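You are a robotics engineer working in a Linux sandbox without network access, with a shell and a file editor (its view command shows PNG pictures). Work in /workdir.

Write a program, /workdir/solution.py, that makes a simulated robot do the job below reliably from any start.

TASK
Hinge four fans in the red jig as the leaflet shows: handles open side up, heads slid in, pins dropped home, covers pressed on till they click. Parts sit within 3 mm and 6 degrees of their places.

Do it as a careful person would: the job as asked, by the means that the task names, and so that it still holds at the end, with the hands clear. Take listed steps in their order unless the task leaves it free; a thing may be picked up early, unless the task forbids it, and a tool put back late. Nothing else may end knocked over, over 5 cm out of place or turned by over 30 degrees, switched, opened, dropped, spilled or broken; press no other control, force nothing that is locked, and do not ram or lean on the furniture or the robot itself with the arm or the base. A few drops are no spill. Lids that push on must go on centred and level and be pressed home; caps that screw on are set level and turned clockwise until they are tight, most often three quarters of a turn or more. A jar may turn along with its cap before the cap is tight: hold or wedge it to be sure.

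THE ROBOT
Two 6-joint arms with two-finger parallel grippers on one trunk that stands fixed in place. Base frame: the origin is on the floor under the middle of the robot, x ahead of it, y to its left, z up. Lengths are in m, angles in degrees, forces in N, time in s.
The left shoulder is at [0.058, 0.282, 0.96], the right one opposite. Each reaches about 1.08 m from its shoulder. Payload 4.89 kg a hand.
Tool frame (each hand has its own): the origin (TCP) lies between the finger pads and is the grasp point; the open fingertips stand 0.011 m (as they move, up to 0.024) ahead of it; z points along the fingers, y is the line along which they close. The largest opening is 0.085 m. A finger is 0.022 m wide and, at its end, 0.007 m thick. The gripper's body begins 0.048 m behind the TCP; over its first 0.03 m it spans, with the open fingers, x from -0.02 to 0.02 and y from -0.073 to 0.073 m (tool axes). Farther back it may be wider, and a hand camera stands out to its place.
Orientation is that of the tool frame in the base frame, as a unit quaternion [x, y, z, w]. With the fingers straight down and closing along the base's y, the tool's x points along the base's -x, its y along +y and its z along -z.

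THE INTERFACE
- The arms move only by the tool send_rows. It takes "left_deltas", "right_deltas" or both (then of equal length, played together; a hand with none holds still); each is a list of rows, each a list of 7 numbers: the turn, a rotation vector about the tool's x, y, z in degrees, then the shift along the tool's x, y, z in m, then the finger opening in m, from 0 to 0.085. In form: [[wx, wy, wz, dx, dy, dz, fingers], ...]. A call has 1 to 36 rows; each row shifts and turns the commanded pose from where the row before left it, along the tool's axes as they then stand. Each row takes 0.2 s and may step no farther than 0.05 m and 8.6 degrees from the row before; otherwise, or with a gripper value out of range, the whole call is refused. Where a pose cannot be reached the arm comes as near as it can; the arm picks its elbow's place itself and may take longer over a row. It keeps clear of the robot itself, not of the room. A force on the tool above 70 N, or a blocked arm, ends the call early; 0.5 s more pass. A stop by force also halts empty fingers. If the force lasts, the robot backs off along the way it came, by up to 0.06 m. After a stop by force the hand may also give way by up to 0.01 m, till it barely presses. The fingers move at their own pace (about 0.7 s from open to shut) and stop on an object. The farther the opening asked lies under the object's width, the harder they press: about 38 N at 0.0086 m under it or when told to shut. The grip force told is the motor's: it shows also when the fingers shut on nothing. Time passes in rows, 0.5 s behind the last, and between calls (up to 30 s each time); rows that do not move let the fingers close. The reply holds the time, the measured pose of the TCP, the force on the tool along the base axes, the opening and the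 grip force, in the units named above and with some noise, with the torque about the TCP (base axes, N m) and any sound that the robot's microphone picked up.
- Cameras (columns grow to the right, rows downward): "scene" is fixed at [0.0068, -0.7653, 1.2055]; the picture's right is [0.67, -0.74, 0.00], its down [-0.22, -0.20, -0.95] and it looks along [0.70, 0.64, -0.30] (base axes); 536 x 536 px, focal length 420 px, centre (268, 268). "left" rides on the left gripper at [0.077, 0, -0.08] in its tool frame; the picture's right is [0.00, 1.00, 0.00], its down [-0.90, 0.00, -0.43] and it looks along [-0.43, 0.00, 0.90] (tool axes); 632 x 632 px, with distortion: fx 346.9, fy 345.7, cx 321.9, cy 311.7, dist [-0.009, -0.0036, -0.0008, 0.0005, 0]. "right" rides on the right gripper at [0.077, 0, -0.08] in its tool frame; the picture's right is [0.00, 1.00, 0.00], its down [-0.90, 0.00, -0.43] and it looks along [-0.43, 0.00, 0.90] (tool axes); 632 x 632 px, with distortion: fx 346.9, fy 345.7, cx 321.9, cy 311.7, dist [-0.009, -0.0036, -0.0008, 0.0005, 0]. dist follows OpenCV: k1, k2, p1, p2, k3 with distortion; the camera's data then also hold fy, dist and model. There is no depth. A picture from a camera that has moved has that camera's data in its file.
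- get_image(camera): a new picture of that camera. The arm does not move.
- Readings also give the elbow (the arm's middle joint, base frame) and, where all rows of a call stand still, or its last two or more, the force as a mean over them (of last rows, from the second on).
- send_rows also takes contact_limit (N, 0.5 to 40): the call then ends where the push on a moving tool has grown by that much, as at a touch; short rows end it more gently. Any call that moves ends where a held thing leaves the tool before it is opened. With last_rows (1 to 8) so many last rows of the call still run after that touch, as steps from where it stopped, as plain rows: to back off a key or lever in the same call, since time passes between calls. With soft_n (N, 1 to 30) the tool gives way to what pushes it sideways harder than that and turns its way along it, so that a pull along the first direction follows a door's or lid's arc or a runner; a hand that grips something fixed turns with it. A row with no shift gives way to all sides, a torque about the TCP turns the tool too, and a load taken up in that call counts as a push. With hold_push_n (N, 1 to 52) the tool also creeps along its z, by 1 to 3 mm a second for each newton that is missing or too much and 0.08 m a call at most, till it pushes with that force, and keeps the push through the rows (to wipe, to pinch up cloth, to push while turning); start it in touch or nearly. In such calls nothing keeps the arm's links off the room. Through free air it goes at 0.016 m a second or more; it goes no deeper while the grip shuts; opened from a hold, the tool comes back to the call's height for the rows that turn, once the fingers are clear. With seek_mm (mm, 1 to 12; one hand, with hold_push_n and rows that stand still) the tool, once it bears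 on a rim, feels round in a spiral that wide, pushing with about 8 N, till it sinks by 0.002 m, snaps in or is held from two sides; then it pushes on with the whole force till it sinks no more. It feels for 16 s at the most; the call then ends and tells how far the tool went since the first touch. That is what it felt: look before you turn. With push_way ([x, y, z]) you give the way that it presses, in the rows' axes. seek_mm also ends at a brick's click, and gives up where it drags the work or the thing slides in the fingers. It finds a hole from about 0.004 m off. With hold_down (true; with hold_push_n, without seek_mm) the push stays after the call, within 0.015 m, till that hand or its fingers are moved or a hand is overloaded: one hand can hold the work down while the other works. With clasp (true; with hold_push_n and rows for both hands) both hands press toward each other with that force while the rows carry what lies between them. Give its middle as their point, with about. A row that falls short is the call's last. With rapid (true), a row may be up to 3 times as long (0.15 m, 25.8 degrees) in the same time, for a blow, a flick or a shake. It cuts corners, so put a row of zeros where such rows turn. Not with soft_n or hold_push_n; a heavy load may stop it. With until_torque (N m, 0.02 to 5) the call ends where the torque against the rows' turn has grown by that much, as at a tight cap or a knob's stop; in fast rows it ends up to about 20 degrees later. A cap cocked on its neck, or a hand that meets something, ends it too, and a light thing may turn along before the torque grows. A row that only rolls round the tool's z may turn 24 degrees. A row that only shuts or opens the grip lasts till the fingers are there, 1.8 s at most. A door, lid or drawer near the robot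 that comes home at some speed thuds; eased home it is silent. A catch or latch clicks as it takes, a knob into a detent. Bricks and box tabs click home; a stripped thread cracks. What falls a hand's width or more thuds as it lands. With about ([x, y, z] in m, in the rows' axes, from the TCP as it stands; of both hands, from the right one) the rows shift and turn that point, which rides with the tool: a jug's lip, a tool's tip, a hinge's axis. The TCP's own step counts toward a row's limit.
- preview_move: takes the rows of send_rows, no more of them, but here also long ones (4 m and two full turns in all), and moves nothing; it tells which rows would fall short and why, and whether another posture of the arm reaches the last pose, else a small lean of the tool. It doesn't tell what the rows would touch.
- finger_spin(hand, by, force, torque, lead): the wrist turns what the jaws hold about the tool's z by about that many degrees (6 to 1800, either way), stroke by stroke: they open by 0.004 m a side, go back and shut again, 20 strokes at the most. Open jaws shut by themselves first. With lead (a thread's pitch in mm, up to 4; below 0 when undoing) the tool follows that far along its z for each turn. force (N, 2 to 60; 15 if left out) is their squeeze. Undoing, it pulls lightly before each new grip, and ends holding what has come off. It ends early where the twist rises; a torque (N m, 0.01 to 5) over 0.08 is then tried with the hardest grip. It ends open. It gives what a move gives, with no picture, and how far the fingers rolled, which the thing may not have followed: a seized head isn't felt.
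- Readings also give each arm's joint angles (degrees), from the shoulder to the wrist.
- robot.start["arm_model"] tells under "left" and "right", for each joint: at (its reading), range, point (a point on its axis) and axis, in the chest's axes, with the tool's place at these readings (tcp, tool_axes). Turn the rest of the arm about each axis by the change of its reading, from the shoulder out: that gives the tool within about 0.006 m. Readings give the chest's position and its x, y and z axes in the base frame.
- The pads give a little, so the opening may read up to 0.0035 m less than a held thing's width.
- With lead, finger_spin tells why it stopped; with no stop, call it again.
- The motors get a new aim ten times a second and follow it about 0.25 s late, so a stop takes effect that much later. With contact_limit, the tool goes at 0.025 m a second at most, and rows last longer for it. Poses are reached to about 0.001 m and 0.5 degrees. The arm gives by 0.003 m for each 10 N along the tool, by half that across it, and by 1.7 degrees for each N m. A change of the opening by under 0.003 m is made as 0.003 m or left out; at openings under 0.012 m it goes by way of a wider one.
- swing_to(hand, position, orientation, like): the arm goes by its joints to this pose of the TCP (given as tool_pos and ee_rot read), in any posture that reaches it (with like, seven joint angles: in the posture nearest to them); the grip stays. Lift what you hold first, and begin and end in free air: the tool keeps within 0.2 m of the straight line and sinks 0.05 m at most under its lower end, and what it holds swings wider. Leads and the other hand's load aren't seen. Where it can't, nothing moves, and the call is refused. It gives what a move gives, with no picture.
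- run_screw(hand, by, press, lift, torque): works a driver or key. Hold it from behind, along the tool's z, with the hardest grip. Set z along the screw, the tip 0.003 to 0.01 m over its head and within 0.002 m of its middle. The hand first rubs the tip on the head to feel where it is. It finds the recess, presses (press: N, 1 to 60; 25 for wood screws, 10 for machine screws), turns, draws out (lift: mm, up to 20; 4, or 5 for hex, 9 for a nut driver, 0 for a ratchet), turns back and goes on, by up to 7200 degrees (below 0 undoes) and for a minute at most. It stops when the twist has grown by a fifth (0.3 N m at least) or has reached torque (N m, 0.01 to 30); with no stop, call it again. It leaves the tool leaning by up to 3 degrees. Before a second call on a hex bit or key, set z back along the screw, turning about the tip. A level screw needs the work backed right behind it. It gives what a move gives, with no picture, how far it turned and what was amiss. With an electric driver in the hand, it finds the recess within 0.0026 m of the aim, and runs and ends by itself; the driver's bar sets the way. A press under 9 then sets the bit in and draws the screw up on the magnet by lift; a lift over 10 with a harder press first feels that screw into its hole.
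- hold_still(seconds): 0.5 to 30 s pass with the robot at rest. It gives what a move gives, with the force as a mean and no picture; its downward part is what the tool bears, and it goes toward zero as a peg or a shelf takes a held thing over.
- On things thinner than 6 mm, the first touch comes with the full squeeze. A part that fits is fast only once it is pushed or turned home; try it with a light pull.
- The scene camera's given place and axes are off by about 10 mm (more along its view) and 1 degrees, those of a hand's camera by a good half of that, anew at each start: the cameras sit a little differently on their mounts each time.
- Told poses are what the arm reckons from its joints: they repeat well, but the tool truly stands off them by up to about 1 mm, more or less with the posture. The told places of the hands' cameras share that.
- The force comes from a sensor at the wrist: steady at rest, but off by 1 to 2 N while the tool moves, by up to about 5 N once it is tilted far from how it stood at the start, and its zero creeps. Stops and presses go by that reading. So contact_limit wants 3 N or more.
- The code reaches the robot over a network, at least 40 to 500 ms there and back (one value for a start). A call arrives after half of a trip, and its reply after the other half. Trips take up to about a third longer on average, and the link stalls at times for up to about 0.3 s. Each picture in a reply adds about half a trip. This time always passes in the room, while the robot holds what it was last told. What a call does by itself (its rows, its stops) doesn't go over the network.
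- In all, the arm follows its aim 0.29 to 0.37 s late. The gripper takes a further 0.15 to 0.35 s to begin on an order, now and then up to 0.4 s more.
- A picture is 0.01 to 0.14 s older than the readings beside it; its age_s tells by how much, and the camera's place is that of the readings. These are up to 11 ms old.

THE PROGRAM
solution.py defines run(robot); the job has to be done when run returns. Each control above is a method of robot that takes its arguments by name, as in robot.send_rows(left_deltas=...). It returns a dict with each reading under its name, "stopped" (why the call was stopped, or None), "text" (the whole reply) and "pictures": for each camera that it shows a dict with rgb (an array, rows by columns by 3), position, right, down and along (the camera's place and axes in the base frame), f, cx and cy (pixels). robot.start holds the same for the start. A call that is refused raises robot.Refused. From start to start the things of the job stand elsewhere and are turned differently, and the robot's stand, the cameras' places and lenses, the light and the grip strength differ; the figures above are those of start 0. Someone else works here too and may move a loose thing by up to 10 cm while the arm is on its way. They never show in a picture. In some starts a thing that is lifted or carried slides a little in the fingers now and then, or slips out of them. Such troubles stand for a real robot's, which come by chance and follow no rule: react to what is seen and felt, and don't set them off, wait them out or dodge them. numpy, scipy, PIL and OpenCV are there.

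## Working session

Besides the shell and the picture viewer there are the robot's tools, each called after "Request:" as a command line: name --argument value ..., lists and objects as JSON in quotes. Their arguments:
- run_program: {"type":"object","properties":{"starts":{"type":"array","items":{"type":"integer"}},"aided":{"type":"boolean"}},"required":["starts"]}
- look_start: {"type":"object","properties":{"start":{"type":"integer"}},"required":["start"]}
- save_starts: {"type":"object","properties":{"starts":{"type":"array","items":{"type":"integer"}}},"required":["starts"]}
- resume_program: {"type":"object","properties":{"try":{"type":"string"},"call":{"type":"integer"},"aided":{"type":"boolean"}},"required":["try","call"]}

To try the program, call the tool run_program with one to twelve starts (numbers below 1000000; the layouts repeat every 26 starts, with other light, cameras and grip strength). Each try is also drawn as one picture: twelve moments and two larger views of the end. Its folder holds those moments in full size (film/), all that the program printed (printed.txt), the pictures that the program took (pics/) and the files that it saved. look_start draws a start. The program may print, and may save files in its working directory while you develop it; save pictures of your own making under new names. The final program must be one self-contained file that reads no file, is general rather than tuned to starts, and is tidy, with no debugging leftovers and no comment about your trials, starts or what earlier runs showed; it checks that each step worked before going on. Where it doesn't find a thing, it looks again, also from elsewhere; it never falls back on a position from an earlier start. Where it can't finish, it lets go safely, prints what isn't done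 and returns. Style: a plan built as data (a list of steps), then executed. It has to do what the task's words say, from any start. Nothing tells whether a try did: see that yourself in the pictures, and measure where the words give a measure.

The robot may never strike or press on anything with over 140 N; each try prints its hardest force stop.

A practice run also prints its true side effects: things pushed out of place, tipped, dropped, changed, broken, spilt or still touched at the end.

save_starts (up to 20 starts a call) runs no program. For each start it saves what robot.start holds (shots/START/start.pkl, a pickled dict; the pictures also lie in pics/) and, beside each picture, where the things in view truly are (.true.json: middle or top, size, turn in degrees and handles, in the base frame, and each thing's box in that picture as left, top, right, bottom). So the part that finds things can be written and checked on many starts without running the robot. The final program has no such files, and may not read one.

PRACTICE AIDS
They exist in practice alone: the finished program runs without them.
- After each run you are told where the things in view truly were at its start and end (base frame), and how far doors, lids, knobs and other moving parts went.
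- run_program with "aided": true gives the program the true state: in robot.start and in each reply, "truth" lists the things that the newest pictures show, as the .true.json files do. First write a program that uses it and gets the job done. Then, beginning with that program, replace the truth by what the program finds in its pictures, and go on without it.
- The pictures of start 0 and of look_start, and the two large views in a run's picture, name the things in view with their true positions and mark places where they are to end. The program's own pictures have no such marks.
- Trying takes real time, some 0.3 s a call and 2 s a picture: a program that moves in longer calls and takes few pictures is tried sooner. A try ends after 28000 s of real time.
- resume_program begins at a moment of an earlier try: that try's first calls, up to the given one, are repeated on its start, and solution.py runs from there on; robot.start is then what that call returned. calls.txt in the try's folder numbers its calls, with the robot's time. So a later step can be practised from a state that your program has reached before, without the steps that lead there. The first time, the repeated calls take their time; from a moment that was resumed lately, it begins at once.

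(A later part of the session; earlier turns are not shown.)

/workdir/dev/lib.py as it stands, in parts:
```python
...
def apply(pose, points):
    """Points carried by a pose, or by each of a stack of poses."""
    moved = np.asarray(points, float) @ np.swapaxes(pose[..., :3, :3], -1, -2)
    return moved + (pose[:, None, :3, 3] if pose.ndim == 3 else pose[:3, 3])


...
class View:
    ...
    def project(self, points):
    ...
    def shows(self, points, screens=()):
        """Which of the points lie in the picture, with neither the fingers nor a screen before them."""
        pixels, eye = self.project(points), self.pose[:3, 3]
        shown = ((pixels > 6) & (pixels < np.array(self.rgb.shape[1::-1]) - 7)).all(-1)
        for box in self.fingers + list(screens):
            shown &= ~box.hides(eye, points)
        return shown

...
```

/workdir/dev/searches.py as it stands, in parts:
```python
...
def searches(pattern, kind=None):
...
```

```bash
cd /workdir; cat src/h_job.py; cat dev/searches.py dev/off.py dev/plan_all.py
```

```text
# ---------------------------------------------------------------------------- the job

# What stands about the jig and is to be left alone.
SURROUNDINGS = [
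    Box((BENCH_EDGE, -2000, -40), (1500, 2000, 0)),                                 # the bench
    Box((-4, -182, 0), (8, 250, 305), shift(174, 0, 4) @ turn(Y, 30)),              # the leaflet
    Box((174, -178, 0), (370, 246, 9)),                                             # its foot
    Box((-26, 564, 0), (46, 674, 165)), Box((-14, 577, 165), (34, 684, 278)),       # the spray bottle
    Box((305, 250, 0), (390, 450, 20)), Box((415, -600, 0), (600, 600, 270)),       # boxes and cartons
    Box((165, 520, 0), (370, 770, 65)),                                             # finished fans
    Box((250, -400, 0), (440, -170, 28)),                                           # the scale
]
JIG_VIEWS = (300, 0, 0), (270, 0, 30), (260, 45, 10), (250, -40, -12), (260, -45, 30), (250, -90, 5), (250, -130, 10)
SURVEY_VIEWS = (0.15, -0.25, 0, 5), (-0.15, 0.25, 0, -10), (0.5, 0, -30, 15), (-0.5, 0, 30, -15), (0, 0.9, 0, 0), (0, -0.9, 0, 0)
SEARCH_VIEWS = (0, -20), (0, 15), (70, 8), (-70, 8), (140, 0), (-140, 0), (35, -5), (-35, -5)
SEARCH_REACH = 130


class Job:
    """What is known of the bench, and the steps that the arms can take there."""

    def __init__(self, robot):
        self.arms = self.right, self.left = Arm(robot, 'right'), Arm(robot, 'left')
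        self.fixed, self.parts, self.done = [], [], set()

    def part_boxes(self, margin=0.0, but=None):
        return [box for part in self.parts if part is not but and not part.lost for box in part.boxes(margin)]

    def obstacles(self, arm=None):
        """What an arm has to keep clear of; without an arm, what lies on the bench."""
        if arm is None:
            return self.fixed + self.part_boxes(but=self.right.load or self.left.load)
        others = [box for other in self.arms if other is not arm for box in other.boxes()]
        return self.fixed + self.part_boxes(but=arm.load) + others

    def loose(self, kind):
        return [part for part in self.parts if isinstance(part, kind) and part.lane is None and not part.lost]

    def mounted(self, kind, lane):
        return next((part for part in self.parts if isinstance(part, kind) and part.lane == lane), None)

    def seat(self, kind, lane):
        """Where the part of this kind belongs in the lane."""
        if not all(self.mounted(earlier, lane) for earlier in KINDS[:KINDS.index(kind)]):
            raise Trouble('the lane is not ready for it')
        return shift(0, lane, POCKET_FLOOR) if kind is Handle else self.mounted(Handle, lane).pose @ kind.seat

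    def lose(self, part, reason):
        """Note that a part is not where it was thought to be. Gives the trouble to raise."""
        self.done.discard((Job.mount, type(part), part.lane))
        part.lane, part.lost, part.searched = None, True, False
        return Trouble(f'the {part.name} {reason}')

    def make_way(self, arm):
        for other in self.arms:
            if other is not arm and other.load is None and not sits(other.pose, other.home, 20, 20):
                other.travel(other.home, self.obstacles(other))

    def go(self, arm, goal, detours=()):
        """Take one arm to the goal, with the other out of its way."""
        self.make_way(arm)
        arm.travel(goal, self.obstacles(arm), detours)
        if arm.load is not None:
            self.check_grip(arm)

    # ------------------------------------------------------------------------ looking round

    def look_from(self, arm, pose):
        """A list of the picture from this pose; empty if there is no room for the hand there."""
        self.make_way(arm)
        arm.gap, obstacles = OPEN, self.obstacles(arm)
        if arm.clearance(pose[None], arm.bulk(), obstacles + [UNSEEN])[0] < ROOM or not arm.route(pose, obstacles):
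            return []
        self.go(arm, pose)
        return [arm.look()]

    def park(self):
        for arm in self.arms:
            arm.travel(arm.home, self.obstacles())

    def find_jig(self):
        views = []
        for x, y in ((620, -170), (640, -400), (640, 60), (500, -170)):
            views += self.look_from(self.right, shift(x, y, 360) @ pointing())
            jig = spot_jig(views)
            if jig is not None:
                for arm in self.arms:
                    arm.reckon_from(jig)
                self.fixed = SURROUNDINGS + JIG.solids + BOLTS
                return
        raise Trouble('the jig is not to be seen')

    def measure_jig(self, name):
        arm, views = getattr(self, name), []
        arm.look()
        for nearer in (0, 30):
            for distance, yaw, tilt in JIG_VIEWS:
                target = np.array([20, arm.side * 50, 10])
                views += self.look_from(arm, arm.viewpoint(target, distance - nearer, arm.side * yaw, tilt))
            if calibrate(arm, views):
                return
        raise Trouble(f'the {name} camera does not show the jig well')

    def arm_over(self, y):
        return self.left if y > LANES[0] + 60 else self.right

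    def survey(self, kind):
        """Find the parts of a kind where they are laid out, from more places and farther afield while some lack."""
        x, y, half_x, half_y = kind.supply
        arm, views, found = self.arm_over(y), [], []
        for count, (dx, dy, yaw, tilt) in enumerate(SURVEY_VIEWS):
            target = np.array([x + dx * half_x, y + dy * half_y, kind.height])
            views += self.look_from(arm, arm.viewpoint(target, kind.distance, yaw, tilt))
            if len(views) >= 2:
                wider = 100 * (count > 2)
                found = find_parts(kind, views, (x, y, half_x + wider, half_y + wider))[:len(LANES)]
                if len(found) == len(LANES):
                    break
        self.fixed = self.fixed + [box.moved(part.pose) for part in found for box in kind.stand]
        missing = [kind(shift(x, y, kind.height)) for _ in LANES[len(found):]]
        self.parts += found + missing
        for part in missing:
            self.lose(part, 'is not with the others')

    def search(self, part):
        """Look for a lost part round the place where it was last known, then farther and farther off."""
        places = [(x, y) for x in (-70, 110) for y in range(-520, 521, 173)]
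        places.sort(key=lambda place: np.linalg.norm(place - part.centre[:2]))
        part.searched = True
        for x, y in [part.centre[:2]] + places:
            arm, views, target = self.arm_over(y), [], np.array([max(x, BENCH_EDGE + 50), y, 15])
            for yaw, tilt in SEARCH_VIEWS:
                if len(views) < 5:
                    views += self.look_from(arm, arm.viewpoint(target, part.distance, yaw, tilt))
            pose = find_stray(part, views, target, self.part_boxes(), self.fixed)
            if pose is not None:
                part.pose, part.lost, part.astray = pose, False, True
                return

    def see(self, part, view, slack=None, screens=()):
        """Bring the part's pose up to date from a picture in which it is expected."""
        found = part.fitted(part.pose, [view], self.part_boxes(0.5, part) + JIG.screens + list(screens), slack)
        if found.score > 0.8 * part.good:
            part.pose = found.pose
        elif found.count >= 20:
            raise self.lose(part, 'is not where it was')

    # ------------------------------------------------------------------------ handling

    def back_off(self, arm, opening, distance=BACK_OFF):
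        """Open the fingers and draw them back."""
        arm.load = None
        arm.set_fingers(opening)
        arm.slide(arm.drawn_in(arm.aim @ shift(z=-distance)), rest=2)

    def let_go(self, arm, distance=BACK_OFF):
        if arm.load.most_drop:
            arm.set_fingers(arm.hold.width + 2)
        self.back_off(arm, arm.hold.width + arm.play_left, distance)

    def grip(self, take, giver=None):
        """Come to the part, see it once more, and shut the fingers on it."""
        arm, part, hold, planned = take.arm, take.part, take.hold, take.part.pose
        arm.gap = opening = hold.width + take.start.play
        self.go(arm, take.start.pose @ hold.pose @ shift(z=-BACK_OFF - 20 * bool(giver)))
        if giver is None:
            self.see(part, arm.look())
        else:
            self.see(part, arm.look(), (2, 2, 2, 1, 1, 1), giver.boxes())
        if not sits(part.pose, planned, 5, 8):
            raise Trouble(f'the {part.name} has moved')
        tool = part.pose @ inverse(planned) @ take.start.pose @ hold.pose
        if arm.slide(tool @ shift(z=-28)) and arm.slide(tool, step=5, rest=1, contact_limit=8):
            arm.set_fingers(hold.width - 9)
            if arm.has_grip() and arm.width < opening - min(take.start.play - 1.5, 6):
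                arm.load, arm.hold, arm.taken_at, arm.play_left = part, hold, tool, PLAY
                return
        self.back_off(arm, opening)
        raise self.lose(part, 'did not come between the fingers')

    def check_grip(self, arm):
        arm.load.pose = arm.pose @ inverse(arm.hold.pose)
        if not arm.has_grip():
            raise Trouble(f'the {arm.load.name} has slipped out of the fingers')

    def take(self, take, seat):
        """Grip the part, lift it and see how it sits in the fingers."""
        arm, part = take.arm, take.part
        self.grip(take)
        lean = twist(inverse(part.pose) @ take.start.pose)[3]
        if sits(part.pose, seat, 22, 20):
            arm.slide(shift(part.entry[0, 3]) @ arm.aim, step=4, contact_limit=8)
        if not arm.slide(shift(z=LIFT) @ arm.aim, step=10, rest=2):
            raise Trouble(f'the {part.name} did not come up with the hand')
        self.measure_load(arm, arm.look(), lean)

    def measure_load(self, arm, view, lean=0.0):
        """Find how the part now sits between the pads. It may have slid down; taken with a lean, it may be askew."""
        self.check_grip(arm)
        part, closing = arm.load, view.tool[:3, 1]
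        ahead = unit(np.cross(closing, Z))
        pads = view.tool @ shift(z=fingertip(arm.width) - 8)
        pads[:3, :3] = np.column_stack([ahead, closing, np.cross(ahead, closing)])
        aside, pitch = part.creep
        slack = [aside, 0.5, 4, 1.5, pitch, 1]
        moves = grid(span(aside, aside), z=np.arange(-part.holds[0].width - 8, 4, 1.5), pitch=span(3 * pitch, 0.6 * pitch))
        if abs(lean) > 3:
            slack[1], slack[3] = 2, 5
            moves = grid(span(3, 3), span(4, 1), span(6, 2), span(abs(lean), abs(lean) / 10), span(4, 4))
        pivot = inverse(part.pose) @ pads
        guesses = part.pose, hunt(part.shape, part.pose, [view], pivot @ moves @ inverse(pivot))
        fits = [fit(part.shape, guess, [view], slack, (5, 3, 2, 1.5, 1.5), pivot=inverse(guess) @ pads) for guess in guesses]
        found = fits[int(fits[1].score * fits[1].count > 1.12 * fits[0].score * fits[0].count)]
        if found.score < 0.5:
            raise Trouble(f'the {part.name} is not to be seen in the fingers')
        arm.hold, part.pose = Hold(inverse(found.pose) @ view.tool, arm.hold.width), found.pose

    def carry(self, arm, pose, detours=()):
        """Bring the load to the pose and see how it is then held. Gives the picture."""
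        self.go(arm, pose @ arm.hold.pose, [np.array(detour) @ arm.hold.pose for detour in detours])
        view = arm.look()
        self.measure_load(arm, view)
        return view

    def ease(self, arm, pose, force=6.0):
        """Move the load gently to the pose, or until it touches. Gives the way that is left."""
        way = unit((pose - arm.load.pose)[:3, 3])
        arm.slide(pose @ arm.hold.pose, step=4, rest=1, contact_limit=force)
        self.check_grip(arm)
        return (pose - arm.load.pose)[:3, 3] @ way

    def set_down(self, arm, pose):
        self.carry(arm, shift(z=14) @ pose)
        self.ease(arm, shift(z=-1.5) @ pose)
        arm.load.pose = pose
        self.let_go(arm)

    def hand_over(self, giver, pose, ways):
        self.carry(giver, pose)
        take = ways.best_handover(giver)
        if take is None:
            raise Trouble(f'the other hand cannot get at the {giver.load.name}')
        self.grip(take, giver)
        self.let_go(giver, BACK_OFF + 25)
        self.measure_load(take.arm, take.arm.look())
        return take.arm

    def press(self, point, force, start):
        """Press down on a point with the shut fingertips, from start above it. Gives the height reached."""
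        tips = holds([shift(*point) @ turn(Z, yaw) for yaw in (0, 40, -40)], 0.0, [0.01], (0, 8, 16, 24))
        tools = np.array([hold.pose @ shift(np.sign(leaning(hold.pose).round()) * 3) for hold in tips[::2]])
        costs = np.array([strain(arm, shift(z=start) @ tools, hand_balls(0), self.obstacles())
                          + 2 * sits(arm.pose, arm.home, 20, 20) for arm in self.arms])
        row, column = np.unravel_index(costs.argmin(), costs.shape)
        arm, tool = self.arms[row], tools[column]
        arm.gap = 0.0
        self.go(arm, shift(z=start) @ tool)
        arm.slide(shift(z=-3) @ tool, step=3, contact_limit=4)
        arm.play([], rest=10, hold_push_n=force, push_way=list(map(float, -tool[2, :3])))
        height = arm.pose[2, 3] - tool[2, 3]
        arm.slide(shift(z=30) @ arm.aim, rest=2)
        return height

    def put_down(self, arm):
        """Lower the load as it is held, where it was taken or on the nearest free place, and let it go."""
        if np.linalg.norm((arm.pose - arm.taken_at)[:2, 3]) > 10:
            balls, here = arm.bulk(), arm.aim.copy()
            here[:2, 3] = 0
            lowest = (apply(here, balls[:, :3])[:, 2] - balls[:, 3]).min()
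            tools = grid(np.arange(-100, 160, 20), span(480, 20), [14 - lowest]) @ here
            costs = strain(arm, tools, balls + (0, 0, 0, 8), self.obstacles(), 120)
            costs += np.linalg.norm((tools - arm.aim)[:, :2, 3], axis=1) / 100
            if costs.min() < np.inf and arm.route(tools[costs.argmin()], self.obstacles(arm)):
                arm.play(arm.route(tools[costs.argmin()], self.obstacles(arm)), rest=2)
        if arm.has_grip():
            arm.slide(shift(z=-LIFT - 10) @ arm.aim, step=4, rest=1, contact_limit=5)

    def recover(self):
        """After a step that failed: free the hands. What they held has to be found again."""
        for arm in self.arms:
            if arm.load is not None:
                if arm.has_grip():
                    self.put_down(arm)
                arm.load.pose = arm.pose @ inverse(arm.hold.pose)
                self.lose(arm.load, 'was let go')
                self.let_go(arm)

    # ------------------------------------------------------------------------ mounting a part

    def insert(self, arm, seat):
        """Move the load along its legs into the seat. If it jams, take it out again and give False."""
        part, passed = arm.load, [arm.aim]
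        drop = drop_height(part, seat, arm.hold)
        for leg in part.legs:
            offset = shift(z=max(drop - leg.offset[2, 3], 0) if drop else 0) @ leg.offset
            if self.ease(arm, offset @ seat, leg.force) > leg.short:
                for pose in passed[::-1]:
                    arm.slide(pose, step=6, rest=1)
                self.check_grip(arm)
                return False
            passed.append(arm.aim)
        return True

    def seat_load(self, arm, end, lane):
        """Hold the part before its seat, measure both in one picture, put it in and let it go."""
        part, handle = arm.load, self.mounted(Handle, lane)
        spin = inverse(self.seat(type(part), lane)) @ end
        for nudge in part.nudges:
            view = self.carry(arm, part.entry @ end, part.detours(part.entry @ end))
            if handle is None:
                seen = fit(JIG, ORIGIN, [view], (1, 1, 0.5, 0.1, 0.1, 0.2), (3, 2, 1.5), self.part_boxes(1.0)).pose
            else:
                seen = ORIGIN
                self.see(handle, view)
            seat = seen @ self.seat(type(part), lane)
            if self.insert(arm, shift(*nudge) @ seat @ spin):
                self.let_go(arm)
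                part.pose = seat
                return
        raise Trouble(f'the {part.name} does not go in')

    def bring(self, kind, lane):
        """Get a loose part into its seat, taking it anew on the way if need be. Gives the part and the arm."""
        seat = self.seat(kind, lane)
        for _ in range(5):
            ways, loose = Ways(self.arms, kind, seat, self.obstacles()), self.loose(kind)
            astray = [part for part in loose if part.astray]
            take = astray and ways.best_take(astray) or loose and ways.best_take(loose)
            if not take:
                raise Trouble(f'no loose {kind.name} is within reach')
            self.take(take, seat)
            arm, end = take.arm, ways.best_end(take.arm)
            for _ in range(2):
                if end and end.sort == MEETING:
                    arm = self.hand_over(arm, end.pose, ways)
                    end = ways.best_end(arm)
            if not end or end.sort == MEETING:
                raise Trouble(f'the {kind.name} cannot be brought to the lane as it is held')
            if end.sort == SEAT:
                self.seat_load(arm, end.pose, lane)
                return take.part, arm
            self.set_down(arm, end.pose)
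        raise Trouble(f'no {kind.name} gets to the lane')

    def mount(self, kind, lane):
        """Bring a part of the kind into its seat in the lane, see that it lies there, and press it home."""
        for part in self.parts:
            if part.lost and not part.searched:
                self.search(part)
        part = next((part for part in self.loose(kind) if part.sits_in(self.seat(kind, lane))), None)
        if part is None:
            part, arm = self.bring(kind, lane)
            view = arm.look()
            if kind is not Handle:
                self.see(self.mounted(Handle, lane), view)
            if kind is not Pin:
                self.see(part, view, (2, 2, 2, 2, 2, 3) if kind is Cover else None)
            if not part.sits_in(self.seat(kind, lane)):
                raise self.lose(part, 'does not lie in its seat')
        seat = self.seat(kind, lane)
        if kind is Pin:
            if not any(self.press(seat[:3, 3], force, 22) < 1.5 for force in (8, 20)):
                raise self.lose(part, 'stands proud')
            part.pose = seat
        if kind is Cover:
            for arm in self.arms:
                arm.heard = ''
            for force in (30, 50, None):
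                if any('snap' in arm.heard or 'click' in arm.heard for arm in self.arms):
                    break
                if force is None:
                    raise self.lose(part, 'does not click')
                self.press(seat[:3, 3], force, 10)
            part.pose = seat
        part.lane, part.astray = lane, False


from off import *
def searches(pattern, kind=None):
    out=[]
    for r in sorted(glob.glob(f'/workdir/runs/{pattern}')):
        name=r.split('/')[-1]
        try: d=pickle.load(open(f'{r}/views.pkl','rb'))
        except FileNotFoundError: continue
        ss=[s for s in d['searches'] if 'last' in s and (kind is None or s['kind']==kind)]
        if not ss: continue
        V=load(name)
        for s in ss:
            K={k.name:k for k in KINDS}
            s.update(run=name,views=V[s['first']:s['last']],part=K[s['kind']](s['pose']),known=[K[n](p) for n,p,l in s['parts']],fixed=[Box(*b) for b in s['fixed']])
            for p,(n,_,l) in zip(s['known'],s['parts']): p.lane=l
            out.append(s)
    return out
if __name__=='__main__':
    S=searches(sys.argv[1],sys.argv[2]); ims=[]; crop=int(sys.argv[3])
    for s in S:
        for i in map(int,sys.argv[6:] or [0]):
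            if i<len(s['views']): ims.append(draw(s['views'][i],s=2,crop=(s['part'].centre*(1,1,0)+(0,0,10),crop),label=s['run'][4:]))
    mosaic(ims,int(sys.argv[4]),int(sys.argv[5])); print([(s['run'][4:],s['first'],len(s['views'])) for s in S])
import sys,pickle,glob,json; sys.path.insert(0,'/workdir/dev')
from lib import *
np.set_printoptions(precision=2,suppress=True,linewidth=200)
class Rob:
    def __init__(s,n=0): s.start=pickle.load(open(f'/workdir/shots/{n%26}/start.pkl','rb'))
class Cam: pass
def load(run):
    run=glob.glob(f'/workdir/runs/{run}')[0]; d=pickle.load(open(f'{run}/views.pkl','rb')); V=[]
    files=[f for f in sorted(glob.glob(f'{run}/pics/*.png'),key=lambda f:int(f.split('/')[-1].split('_')[0])) if '/000_' not in f]
    files=files[-len(d['views']):] if len(files)>=len(d['views']) else files
    for n,(e,f) in enumerate(zip(d['views'],files)):
        v=View.__new__(View); a=Cam(); a.name,a.mount,a.mount_error=e['arm'],e['mount'],e['mount_error']
        v.__dict__.update(told=e['told'],arm=a,gap=e['gap'],rgb=cv2.imread(f)[:,:,::-1].copy(),focal=e['focal'],centre=e['centre'],lens=e['lens'],layers={},tag=f"c{e['call']}",n=n,file=f,origin=e['origin']); v.tool=v.told@inverse(a.mount); v.fingers=[b.moved(v.tool,0.5) for b in finger_boxes(v.gap)]
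        v.fits=[f[1:4] for f in d["fits"] if f[0]==n]; V.append(v)
    return V
SH={k.name:k.shape for k in KINDS}; SH['jig']=JIG
def best(v): return [(SH[k],max([f for f in v.fits if f[0]==k],key=lambda f:f[2])[1]) for k in dict.fromkeys(f[0] for f in v.fits)]
def truth(s):
    th={}
    for f in glob.glob(f'/workdir/shots/{s%26}/pics/*.true.json'):
        for t in json.load(open(f))['things']: th[(t['name'],tuple(t['centre']))]=t
    return {k:[(np.array(t['centre'])*1000,t['yaw']) for kk,t in sorted(th.items()) if kk[0]==n] for k,n in dict(handle='open fan handle',head='loose fan head',pin='hinge pin',cover='grey handle cover').items()}
def draw(v,items=(),s=1,crop=None,label=''):
    im=cv2.resize(v.rgb[:,:,::-1],None,fx=s,fy=s,interpolation=cv2.INTER_CUBIC); c=None
    for shape,pose in items:
        P,px,n,sd=v.edges(shape,pose)
        if not len(P): continue
        off,ct,_=v.nearest_edges(shape.layer,px,n,sd,1.5); c=px.mean(0) if c is None else c
        for q,o,k in zip(px,off,ct): cv2.circle(im,tuple(np.round(((q+.5)*s-.5)*16).astype(int)),14,(0,255,0) if abs(o)<.7 and k>4 else (0,0,255),-1,shift=4)
    if crop:
        if not np.isscalar(crop): c=v.project(np.array(crop[0],float)); crop=crop[1]
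        c=np.clip(c if c is not None else (316,316),crop/2,632-crop/2); x,y=(c-crop/2).astype(int)*s; im=im[y:y+crop*s,x:x+crop*s]
    im=im[::-1,::-1].copy(); cv2.putText(im,f'{v.n} {v.tag} {label}',(5,15),0,0.5,(0,255,255),1); return im
def mosaic(ims,n,size=None,out='/workdir/dev/o.png'):
    if size: ims=[cv2.resize(i,(size,size*i.shape[0]//i.shape[1]),interpolation=cv2.INTER_AREA) for i in ims]
    ims=list(ims)
    while len(ims)%n: ims.append(ims[0]*0)
    cv2.imwrite(out,np.vstack([np.hstack(ims[i:i+n]) for i in range(0,len(ims),n)]))
def ray(v,uv):
    K=np.array([[v.focal[0],0,v.centre[0]],[0,v.focal[1],v.centre[1]],[0,0,1]]); q=cv2.undistortPoints(np.array(uv,float).reshape(1,1,2),K,v.lens).ravel(); return unit(v.pose[:3,:3]@np.r_[q,1])
def tri(obs):
    A=np.zeros((3,3)); b=np.zeros(3)
    for v,uv in obs: r=ray(v,631-np.array(uv,float)); M=np.eye(3)-np.outer(r,r); A+=M; b+=M@v.pose[:3,3]
    return np.linalg.solve(A,b)
def boxes(v,bs,im=None,s=1):
    im=cv2.resize(v.rgb[:,:,::-1],None,fx=s,fy=s,interpolation=cv2.INTER_CUBIC)
    for b in bs:
        c=b.corners
        if ((c-v.pose[:3,3])@v.pose[:3,2]).min()<20: continue
        q=((v.project(c)+.5)*s-.5).round().astype(int)
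        for i in range(8):
            for k in(1,2,4):
                if not i&k: cv2.line(im,tuple(q[i]),tuple(q[i|k]),(0,255,0),1,cv2.LINE_AA)
    return im[::-1,::-1].copy()
from off import *
import time
J=pickle.load(open('/workdir/dev/jigs.pkl','rb'))
def world(s):
    job=Job(Rob(s)); T=truth(s); o=np.r_[J[s%26],760]
    for a in job.arms: a.reckon_from(shift(*J[s%26])); a.aim=a.pose=a.home
    job.fixed=SURROUNDINGS+JIG.solids+BOLTS
    for k in KINDS:
        for c,yaw in T[k.name]:
            p=shift(*(c-o)[:2],k.height)@turn(Z,0 if k is Pin else yaw)@shift(11*(k is Head)); job.parts.append(k(p)); job.fixed=job.fixed+[b.moved(p) for b in k.stand]
    return job
def desc(tool): return f"{leaning(tool):.0f}{'f' if tool[0,0]>0.3 else ''}"
def sim(job,k,lane,line,only=None):
    seat=job.seat(k,lane)
    def go(a,goal,det=()):
        for o in job.arms:
            if o is not a and o.load is None: o.aim=o.pose=o.home
        r=a.route(goal,job.obstacles(a),det)
        if r is None: line.append('!!ROUTE')
        elif a.load is not None:
            h=apply(np.array(r),a.load_points())[...,2].min(1); line.append(f'h{h.max():.0f}/{len(r)}')
        a.aim=a.pose=goal
    for _ in range(4):
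        w=Ways(job.arms,k,seat,job.obstacles()); t=w.best_take([only] if only else job.loose(k))
        if t is None: line.append(f'!!NONE {k.name} {lane}'); return
        a=t.arm; tool=t.start.pose@t.hold.pose; a.gap=a.width=t.hold.width+t.start.play
        line.append(f"| {k.name[:2]}{a.name[0].upper()}{desc(tool)} c{t.cost:.1f}"+(f' d{t.hold.dislike:.0f}' if t.hold.dislike>2 else '')+(f' st{t.start.dislike:.1f}' if t.start.dislike else ''))
        go(a,tool@shift(z=-BACK_OFF)); a.aim=shift(z=LIFT)@tool; a.load,a.hold,a.width=t.part,t.hold,t.hold.width; part=t.part; part.pose=a.aim@inverse(a.hold.pose)
        e=w.best_end(a)
        while e and e.sort==MEETING:
            go(a,e.pose@a.hold.pose); part.pose=e.pose; t=w.best_handover(a); b=t.arm; b.gap=b.width=t.hold.width+PLAY
            line.append(f'HAND {desc(a.aim)}>{desc(e.pose@t.hold.pose)}'); go(b,e.pose@t.hold.pose@shift(z=-65)); b.aim=e.pose@t.hold.pose; b.load,b.hold,b.width=part,t.hold,t.hold.width
            a.load=None; a.aim=a.aim@shift(z=-70); 
            if a.route(a.home,job.obstacles(a)) is None: line.append('!!HOME')
            a=b; e=w.best_end(a)
        if e is None: line.append('!!NOEND'); return
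        if e.sort==SEAT: go(a,k.entry@e.pose@a.hold.pose,[np.array(d)@a.hold.pose for d in part.detours(k.entry@e.pose)]); line.append('>'+desc(a.aim))
        else: go(a,shift(z=14)@e.pose@a.hold.pose); line.append(f'SPOT({e.pose[0,3]:.0f},{e.pose[1,3]:.0f},{heading(e.pose):.0f})')
        a.load=None; part.pose=e.pose; a.aim=a.pose=a.drawn_in(e.pose@a.hold.pose@shift(z=-BACK_OFF))
        if e.sort==SEAT: part.lane=lane; return
if __name__=='__main__':
  for s in map(int,sys.argv[1:]):
    job=world(s); t0=time.time(); line=[]
    for st in PLAN:
        if st[0] is Job.mount:
            try: sim(job,st[1],st[2],line)
            except Trouble as e: line.append('!!'+str(e))
    print(s,J[s],f'{time.time()-t0:.0f}s',' '.join(line))
```

```bash
cd /workdir/dev; python3 searches.py '019*' handle 400 4 400 0 2; cp o.png o1.png; python3 searches.py '019*' head 400 4 400 0 2; cp o.png o2.png; python3 searches.py '019*' cover 400 4 400 0 2; cp o.png o3.png
```

```text
[('start0', 42, 5), ('start3', 27, 5), ('start4', 31, 5), ('start4', 108, 5), ('start6', 35, 5), ('start7', 35, 5), ('start7', 44, 5), ('start8', 34, 5)]
[('start3', 53, 5), ('start3', 60, 5), ('start3', 67, 5), ('start4', 50, 5), ('start4', 57, 5), ('start6', 46, 5), ('start6', 53, 5), ('start7', 50, 5)]
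[('start0', 86, 5), ('start0', 92, 5), ('start0', 98, 5), ('start4', 95, 5), ('start6', 99, 5), ('start6', 105, 5)]
```

View /workdir/dev/o1.png

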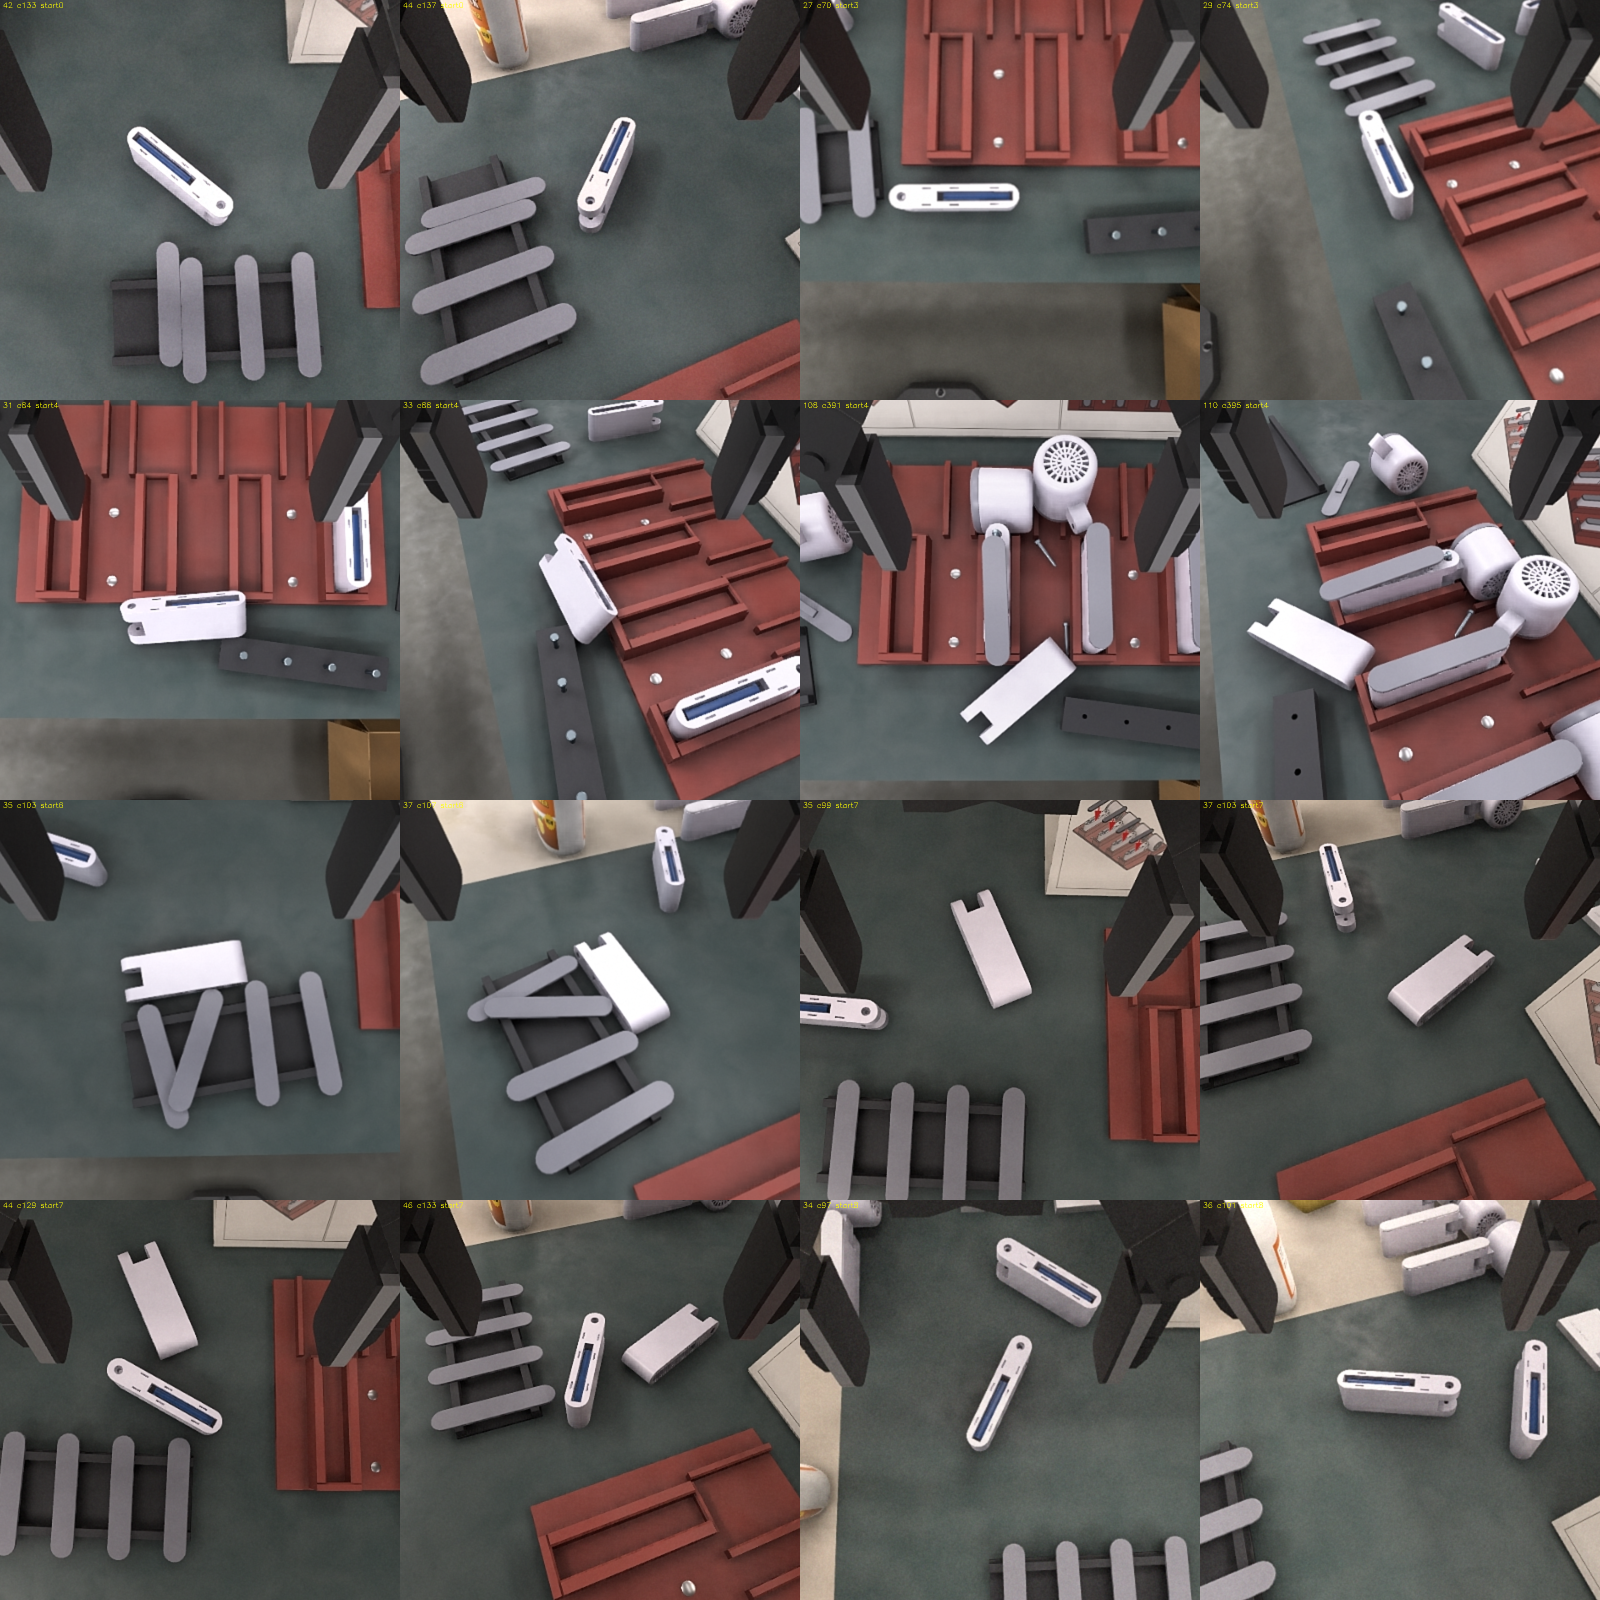

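View /workdir/dev/o2.png

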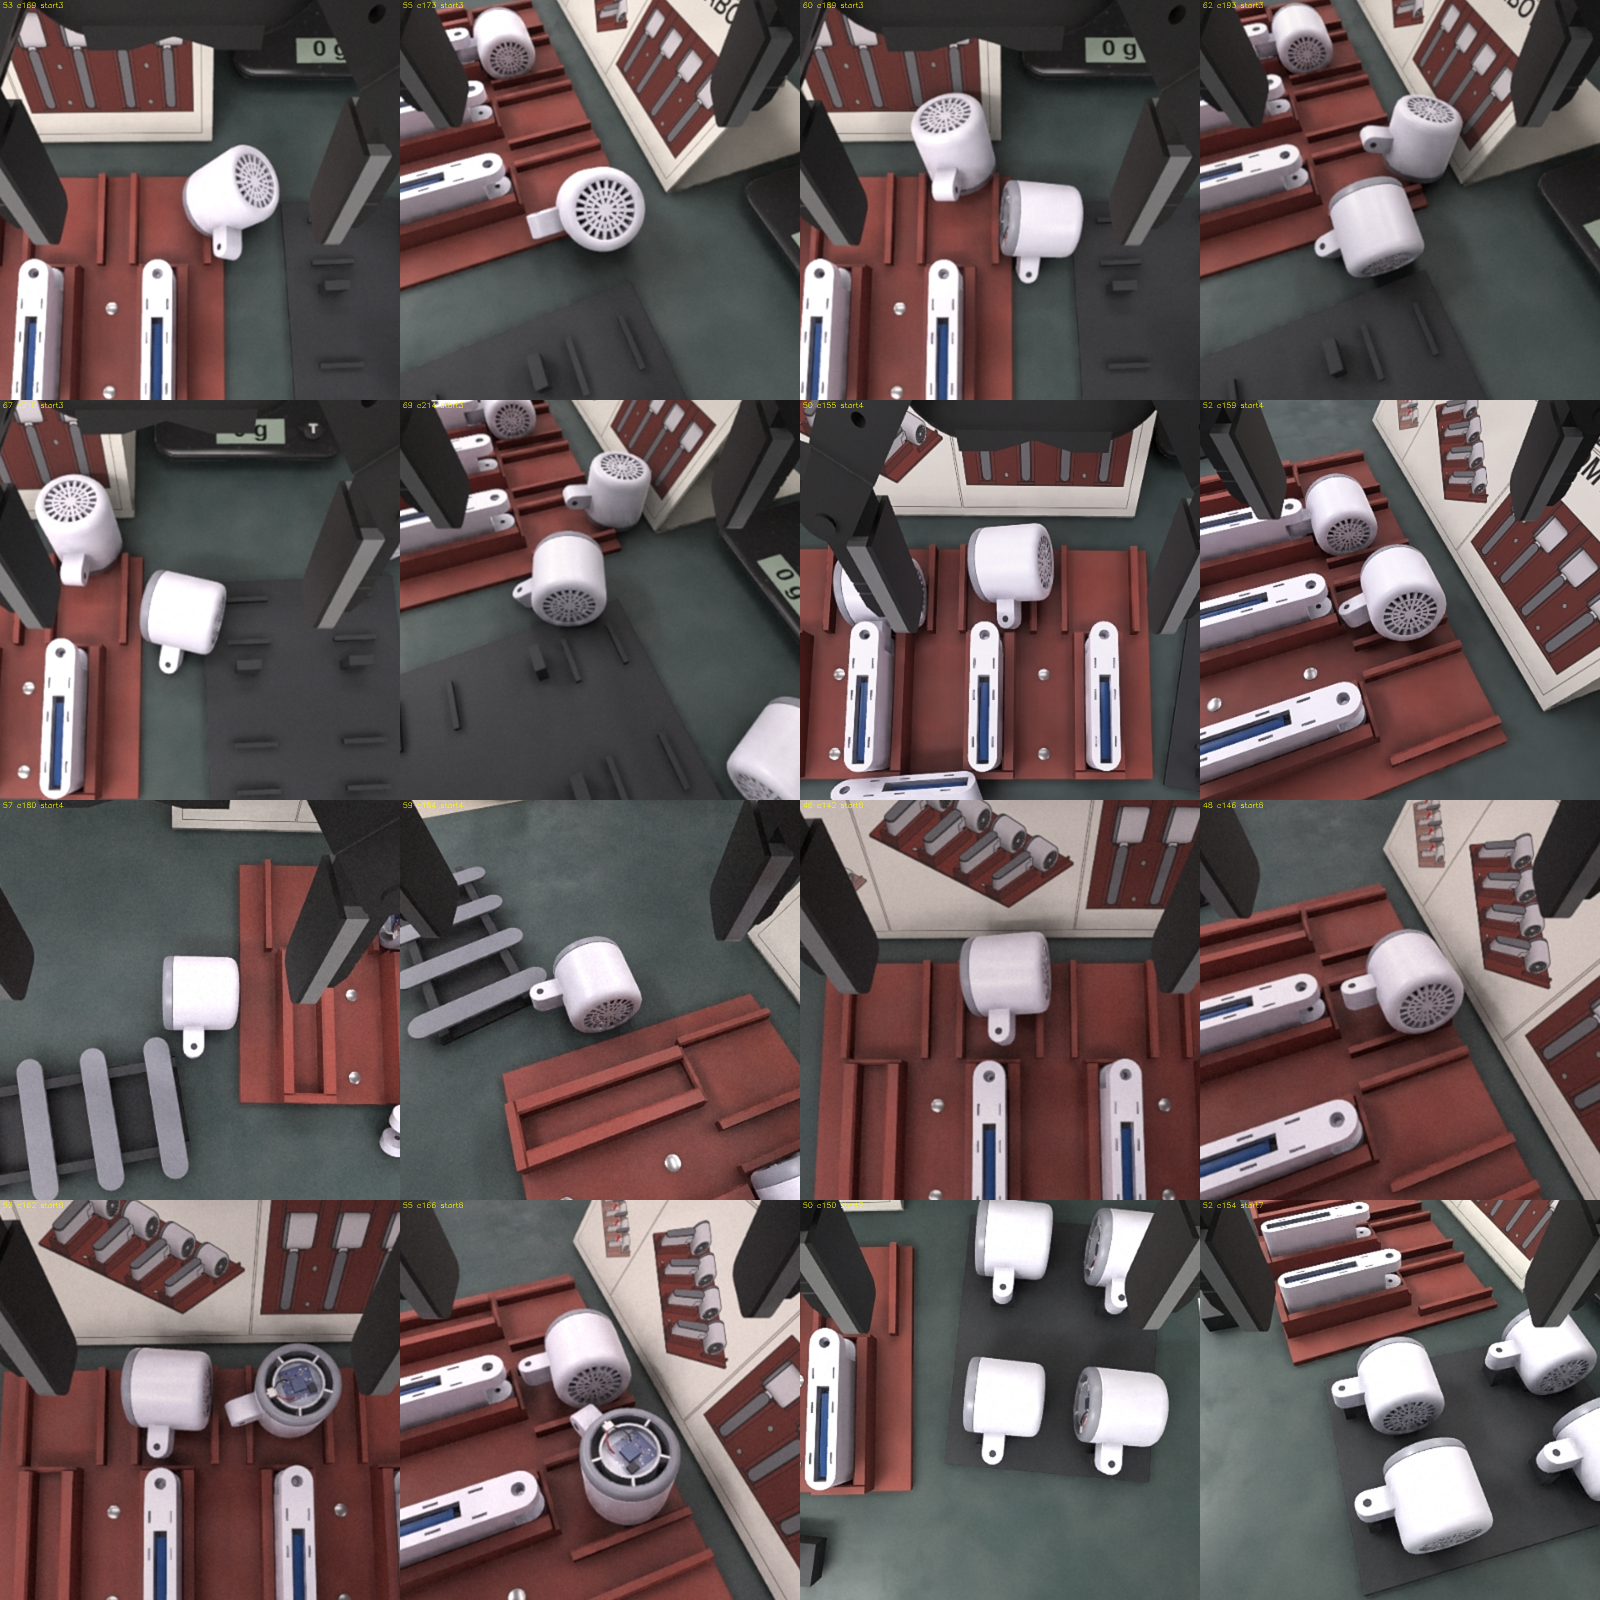

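View /workdir/dev/o3.png

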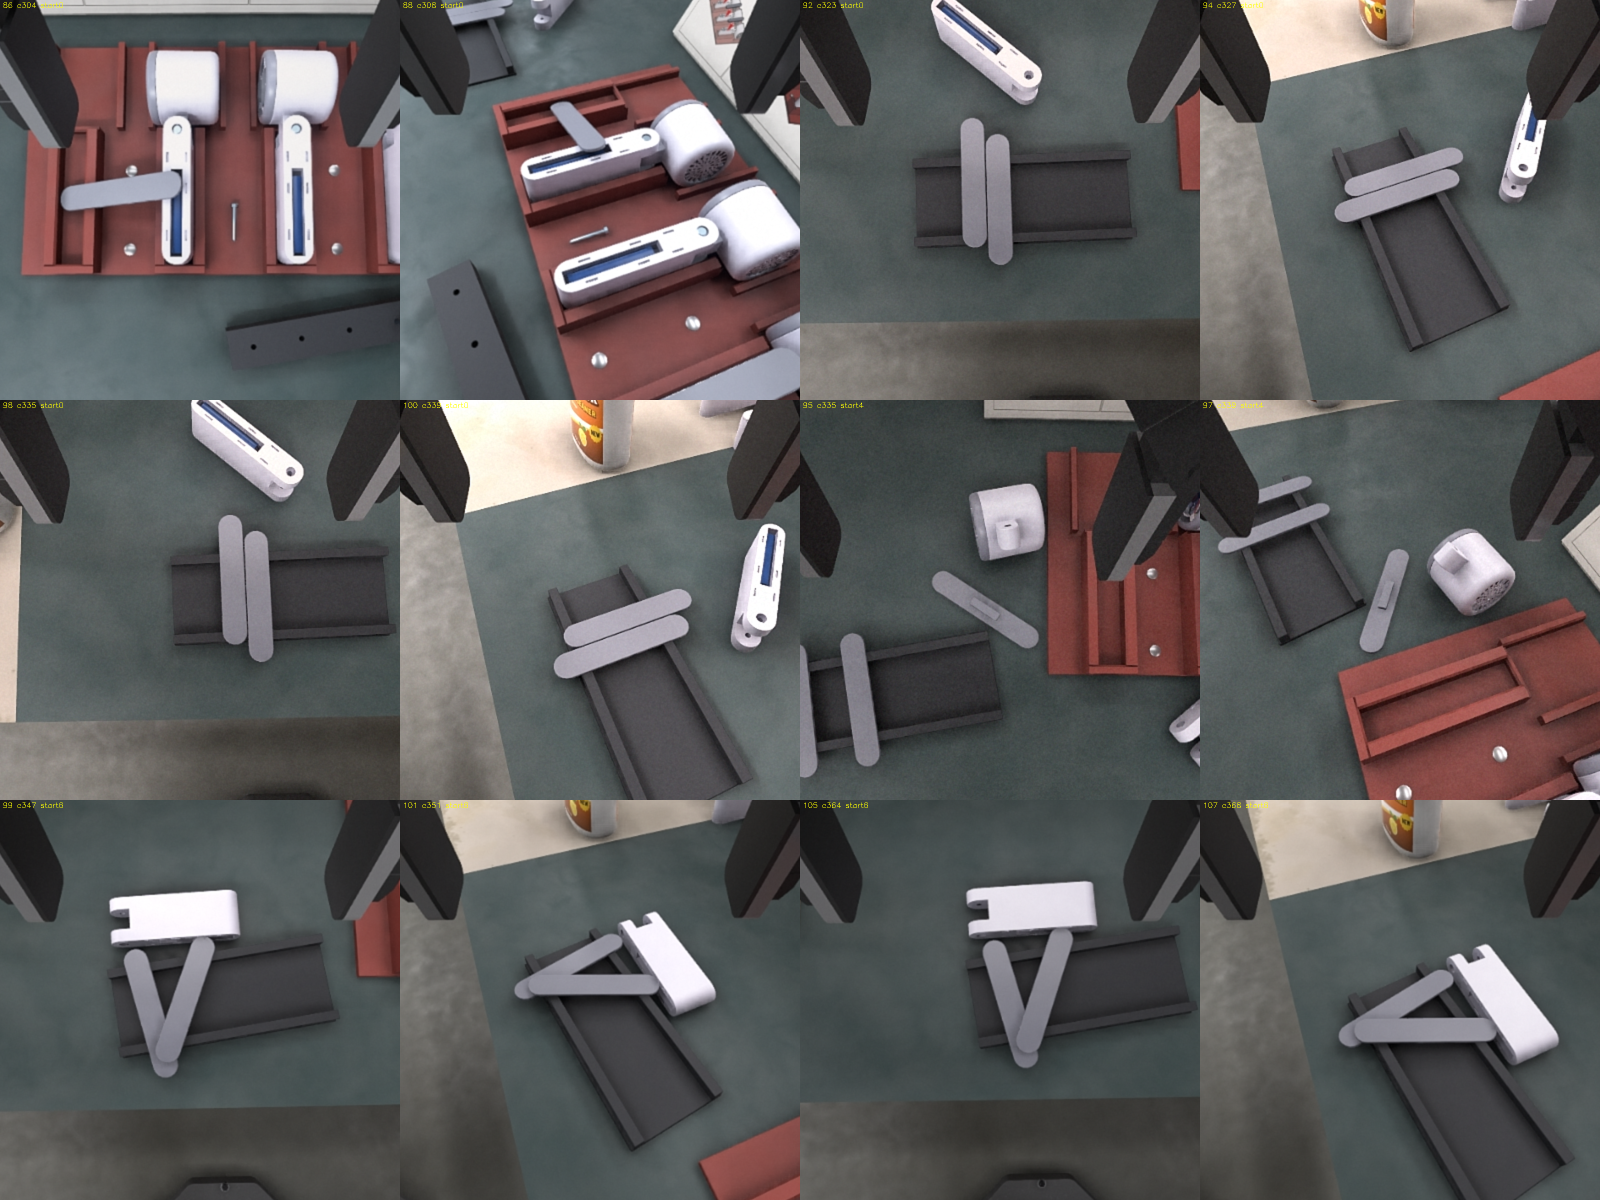

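```bash
cd /workdir/dev; cat > t.py <<'E'
from searches import *
S=searches('019*')
import collections
for run in sorted({s['run'] for s in S}):
    acc=collections.defaultdict(list)
    for s in S:
        if s['run']!=run: continue
        for v in s['views']:
            arm=v.arm.name[0]
            for p in s['known']:
                if p.name=='pin': continue
                P=apply(p.pose,np.array(p.middle)+np.random.default_rng(0).uniform(-1,1,(30,3))*dict(handle=(40,8,15),head=(18,18,18),cover=(40,6,1))[p.name]); P=P[v.shows(P)]
                q=v.project(P).round().astype(int); acc[arm,p.name].append(v.rgb[q[:,1],q[:,0]])
            for name,P in dict(mat=np.c_[np.random.uniform(-160,-80,40),np.random.uniform(120,220,40),np.zeros(40)],red=np.c_[np.random.uniform(-50,50,40),np.random.uniform(-15,15,40),np.full(40,6)]).items():
                P=P[v.shows(P)]; q=v.project(P).round().astype(int); acc[arm,name].append(v.rgb[q[:,1],q[:,0]])
    for arm in 'lr':
        print(run[4:],arm,end=' ')
        for k in('handle','head','cover','mat','red'):
            a=np.vstack(acc[arm,k]) if acc[arm,k] else []
            if len(a)>20: print(k,np.median(a,0).astype(int),np.percentile(a.min(1),(15,85)).astype(int),end=' ')
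        print()
E
python3 t.py
```

```text
start0 l handle [192 176 188] [146 202] head [128 120 128] [ 44 205] cover [142 139 149] [ 62 155] mat [75 83 82] [69 83] red [174 163 174] [116 187] 
start0 r handle [168 166 185] [ 73 235] head [210 210 226] [106 249] cover [153 157 174] [118 170] mat [101 115 119] [ 88 115] red [122  78  78] [ 60 110] 
start3 l 
start3 r handle [157 144 161] [ 71 254] head [183 176 186] [ 83 252] cover [188 185 194] [168 201] mat [119 120 124] [ 78 224] red [136  78  74] [ 64 183] 
start4 l handle [186 172 184] [128 231] head [215 207 221] [ 74 241] cover [154 151 161] [135 165] mat [75 83 83] [67 87] red [152 150 161] [ 51 226] 
start4 r handle [166 161 175] [ 73 226] head [199 192 206] [ 98 233] cover [166 164 177] [152 176] mat [ 96 105 106] [ 85 112] red [112  64  62] [49 90] 
start6 l handle [182 171 184] [133 201] head [144 142 154] [ 46 246] cover [150 148 160] [ 64 160] mat [76 86 86] [68 81] red [165 151 162] [ 36 172] 
start6 r handle [172 156 167] [ 67 217] head [148 140 152] [ 55 197] cover [162 156 166] [ 87 187] mat [101 105 106] [ 86 110] red [104  58  56] [ 43 145] 
start7 l handle [160 147 152] [ 53 213] cover [131 124 128] [108 138] mat [67 73 69] [61 74] red [110  52  46] [34 59] 
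start7 r handle [149 137 156] [ 70 255] head [253 253 254] [167 255] cover [186 185 192] [116 194] mat [117 129 125] [104 140] red [151  94  88] [ 75 223] 
start8 l handle [151 142 146] [ 79 223] cover [167 160 164] [153 171] mat [106 111 105] [ 86 144] 
start8 r handle [220 203 214] [101 254] head [248 242 247] [166 255] mat [108 119 115] [ 88 142] red [156  94  88] [ 58 107] 
```

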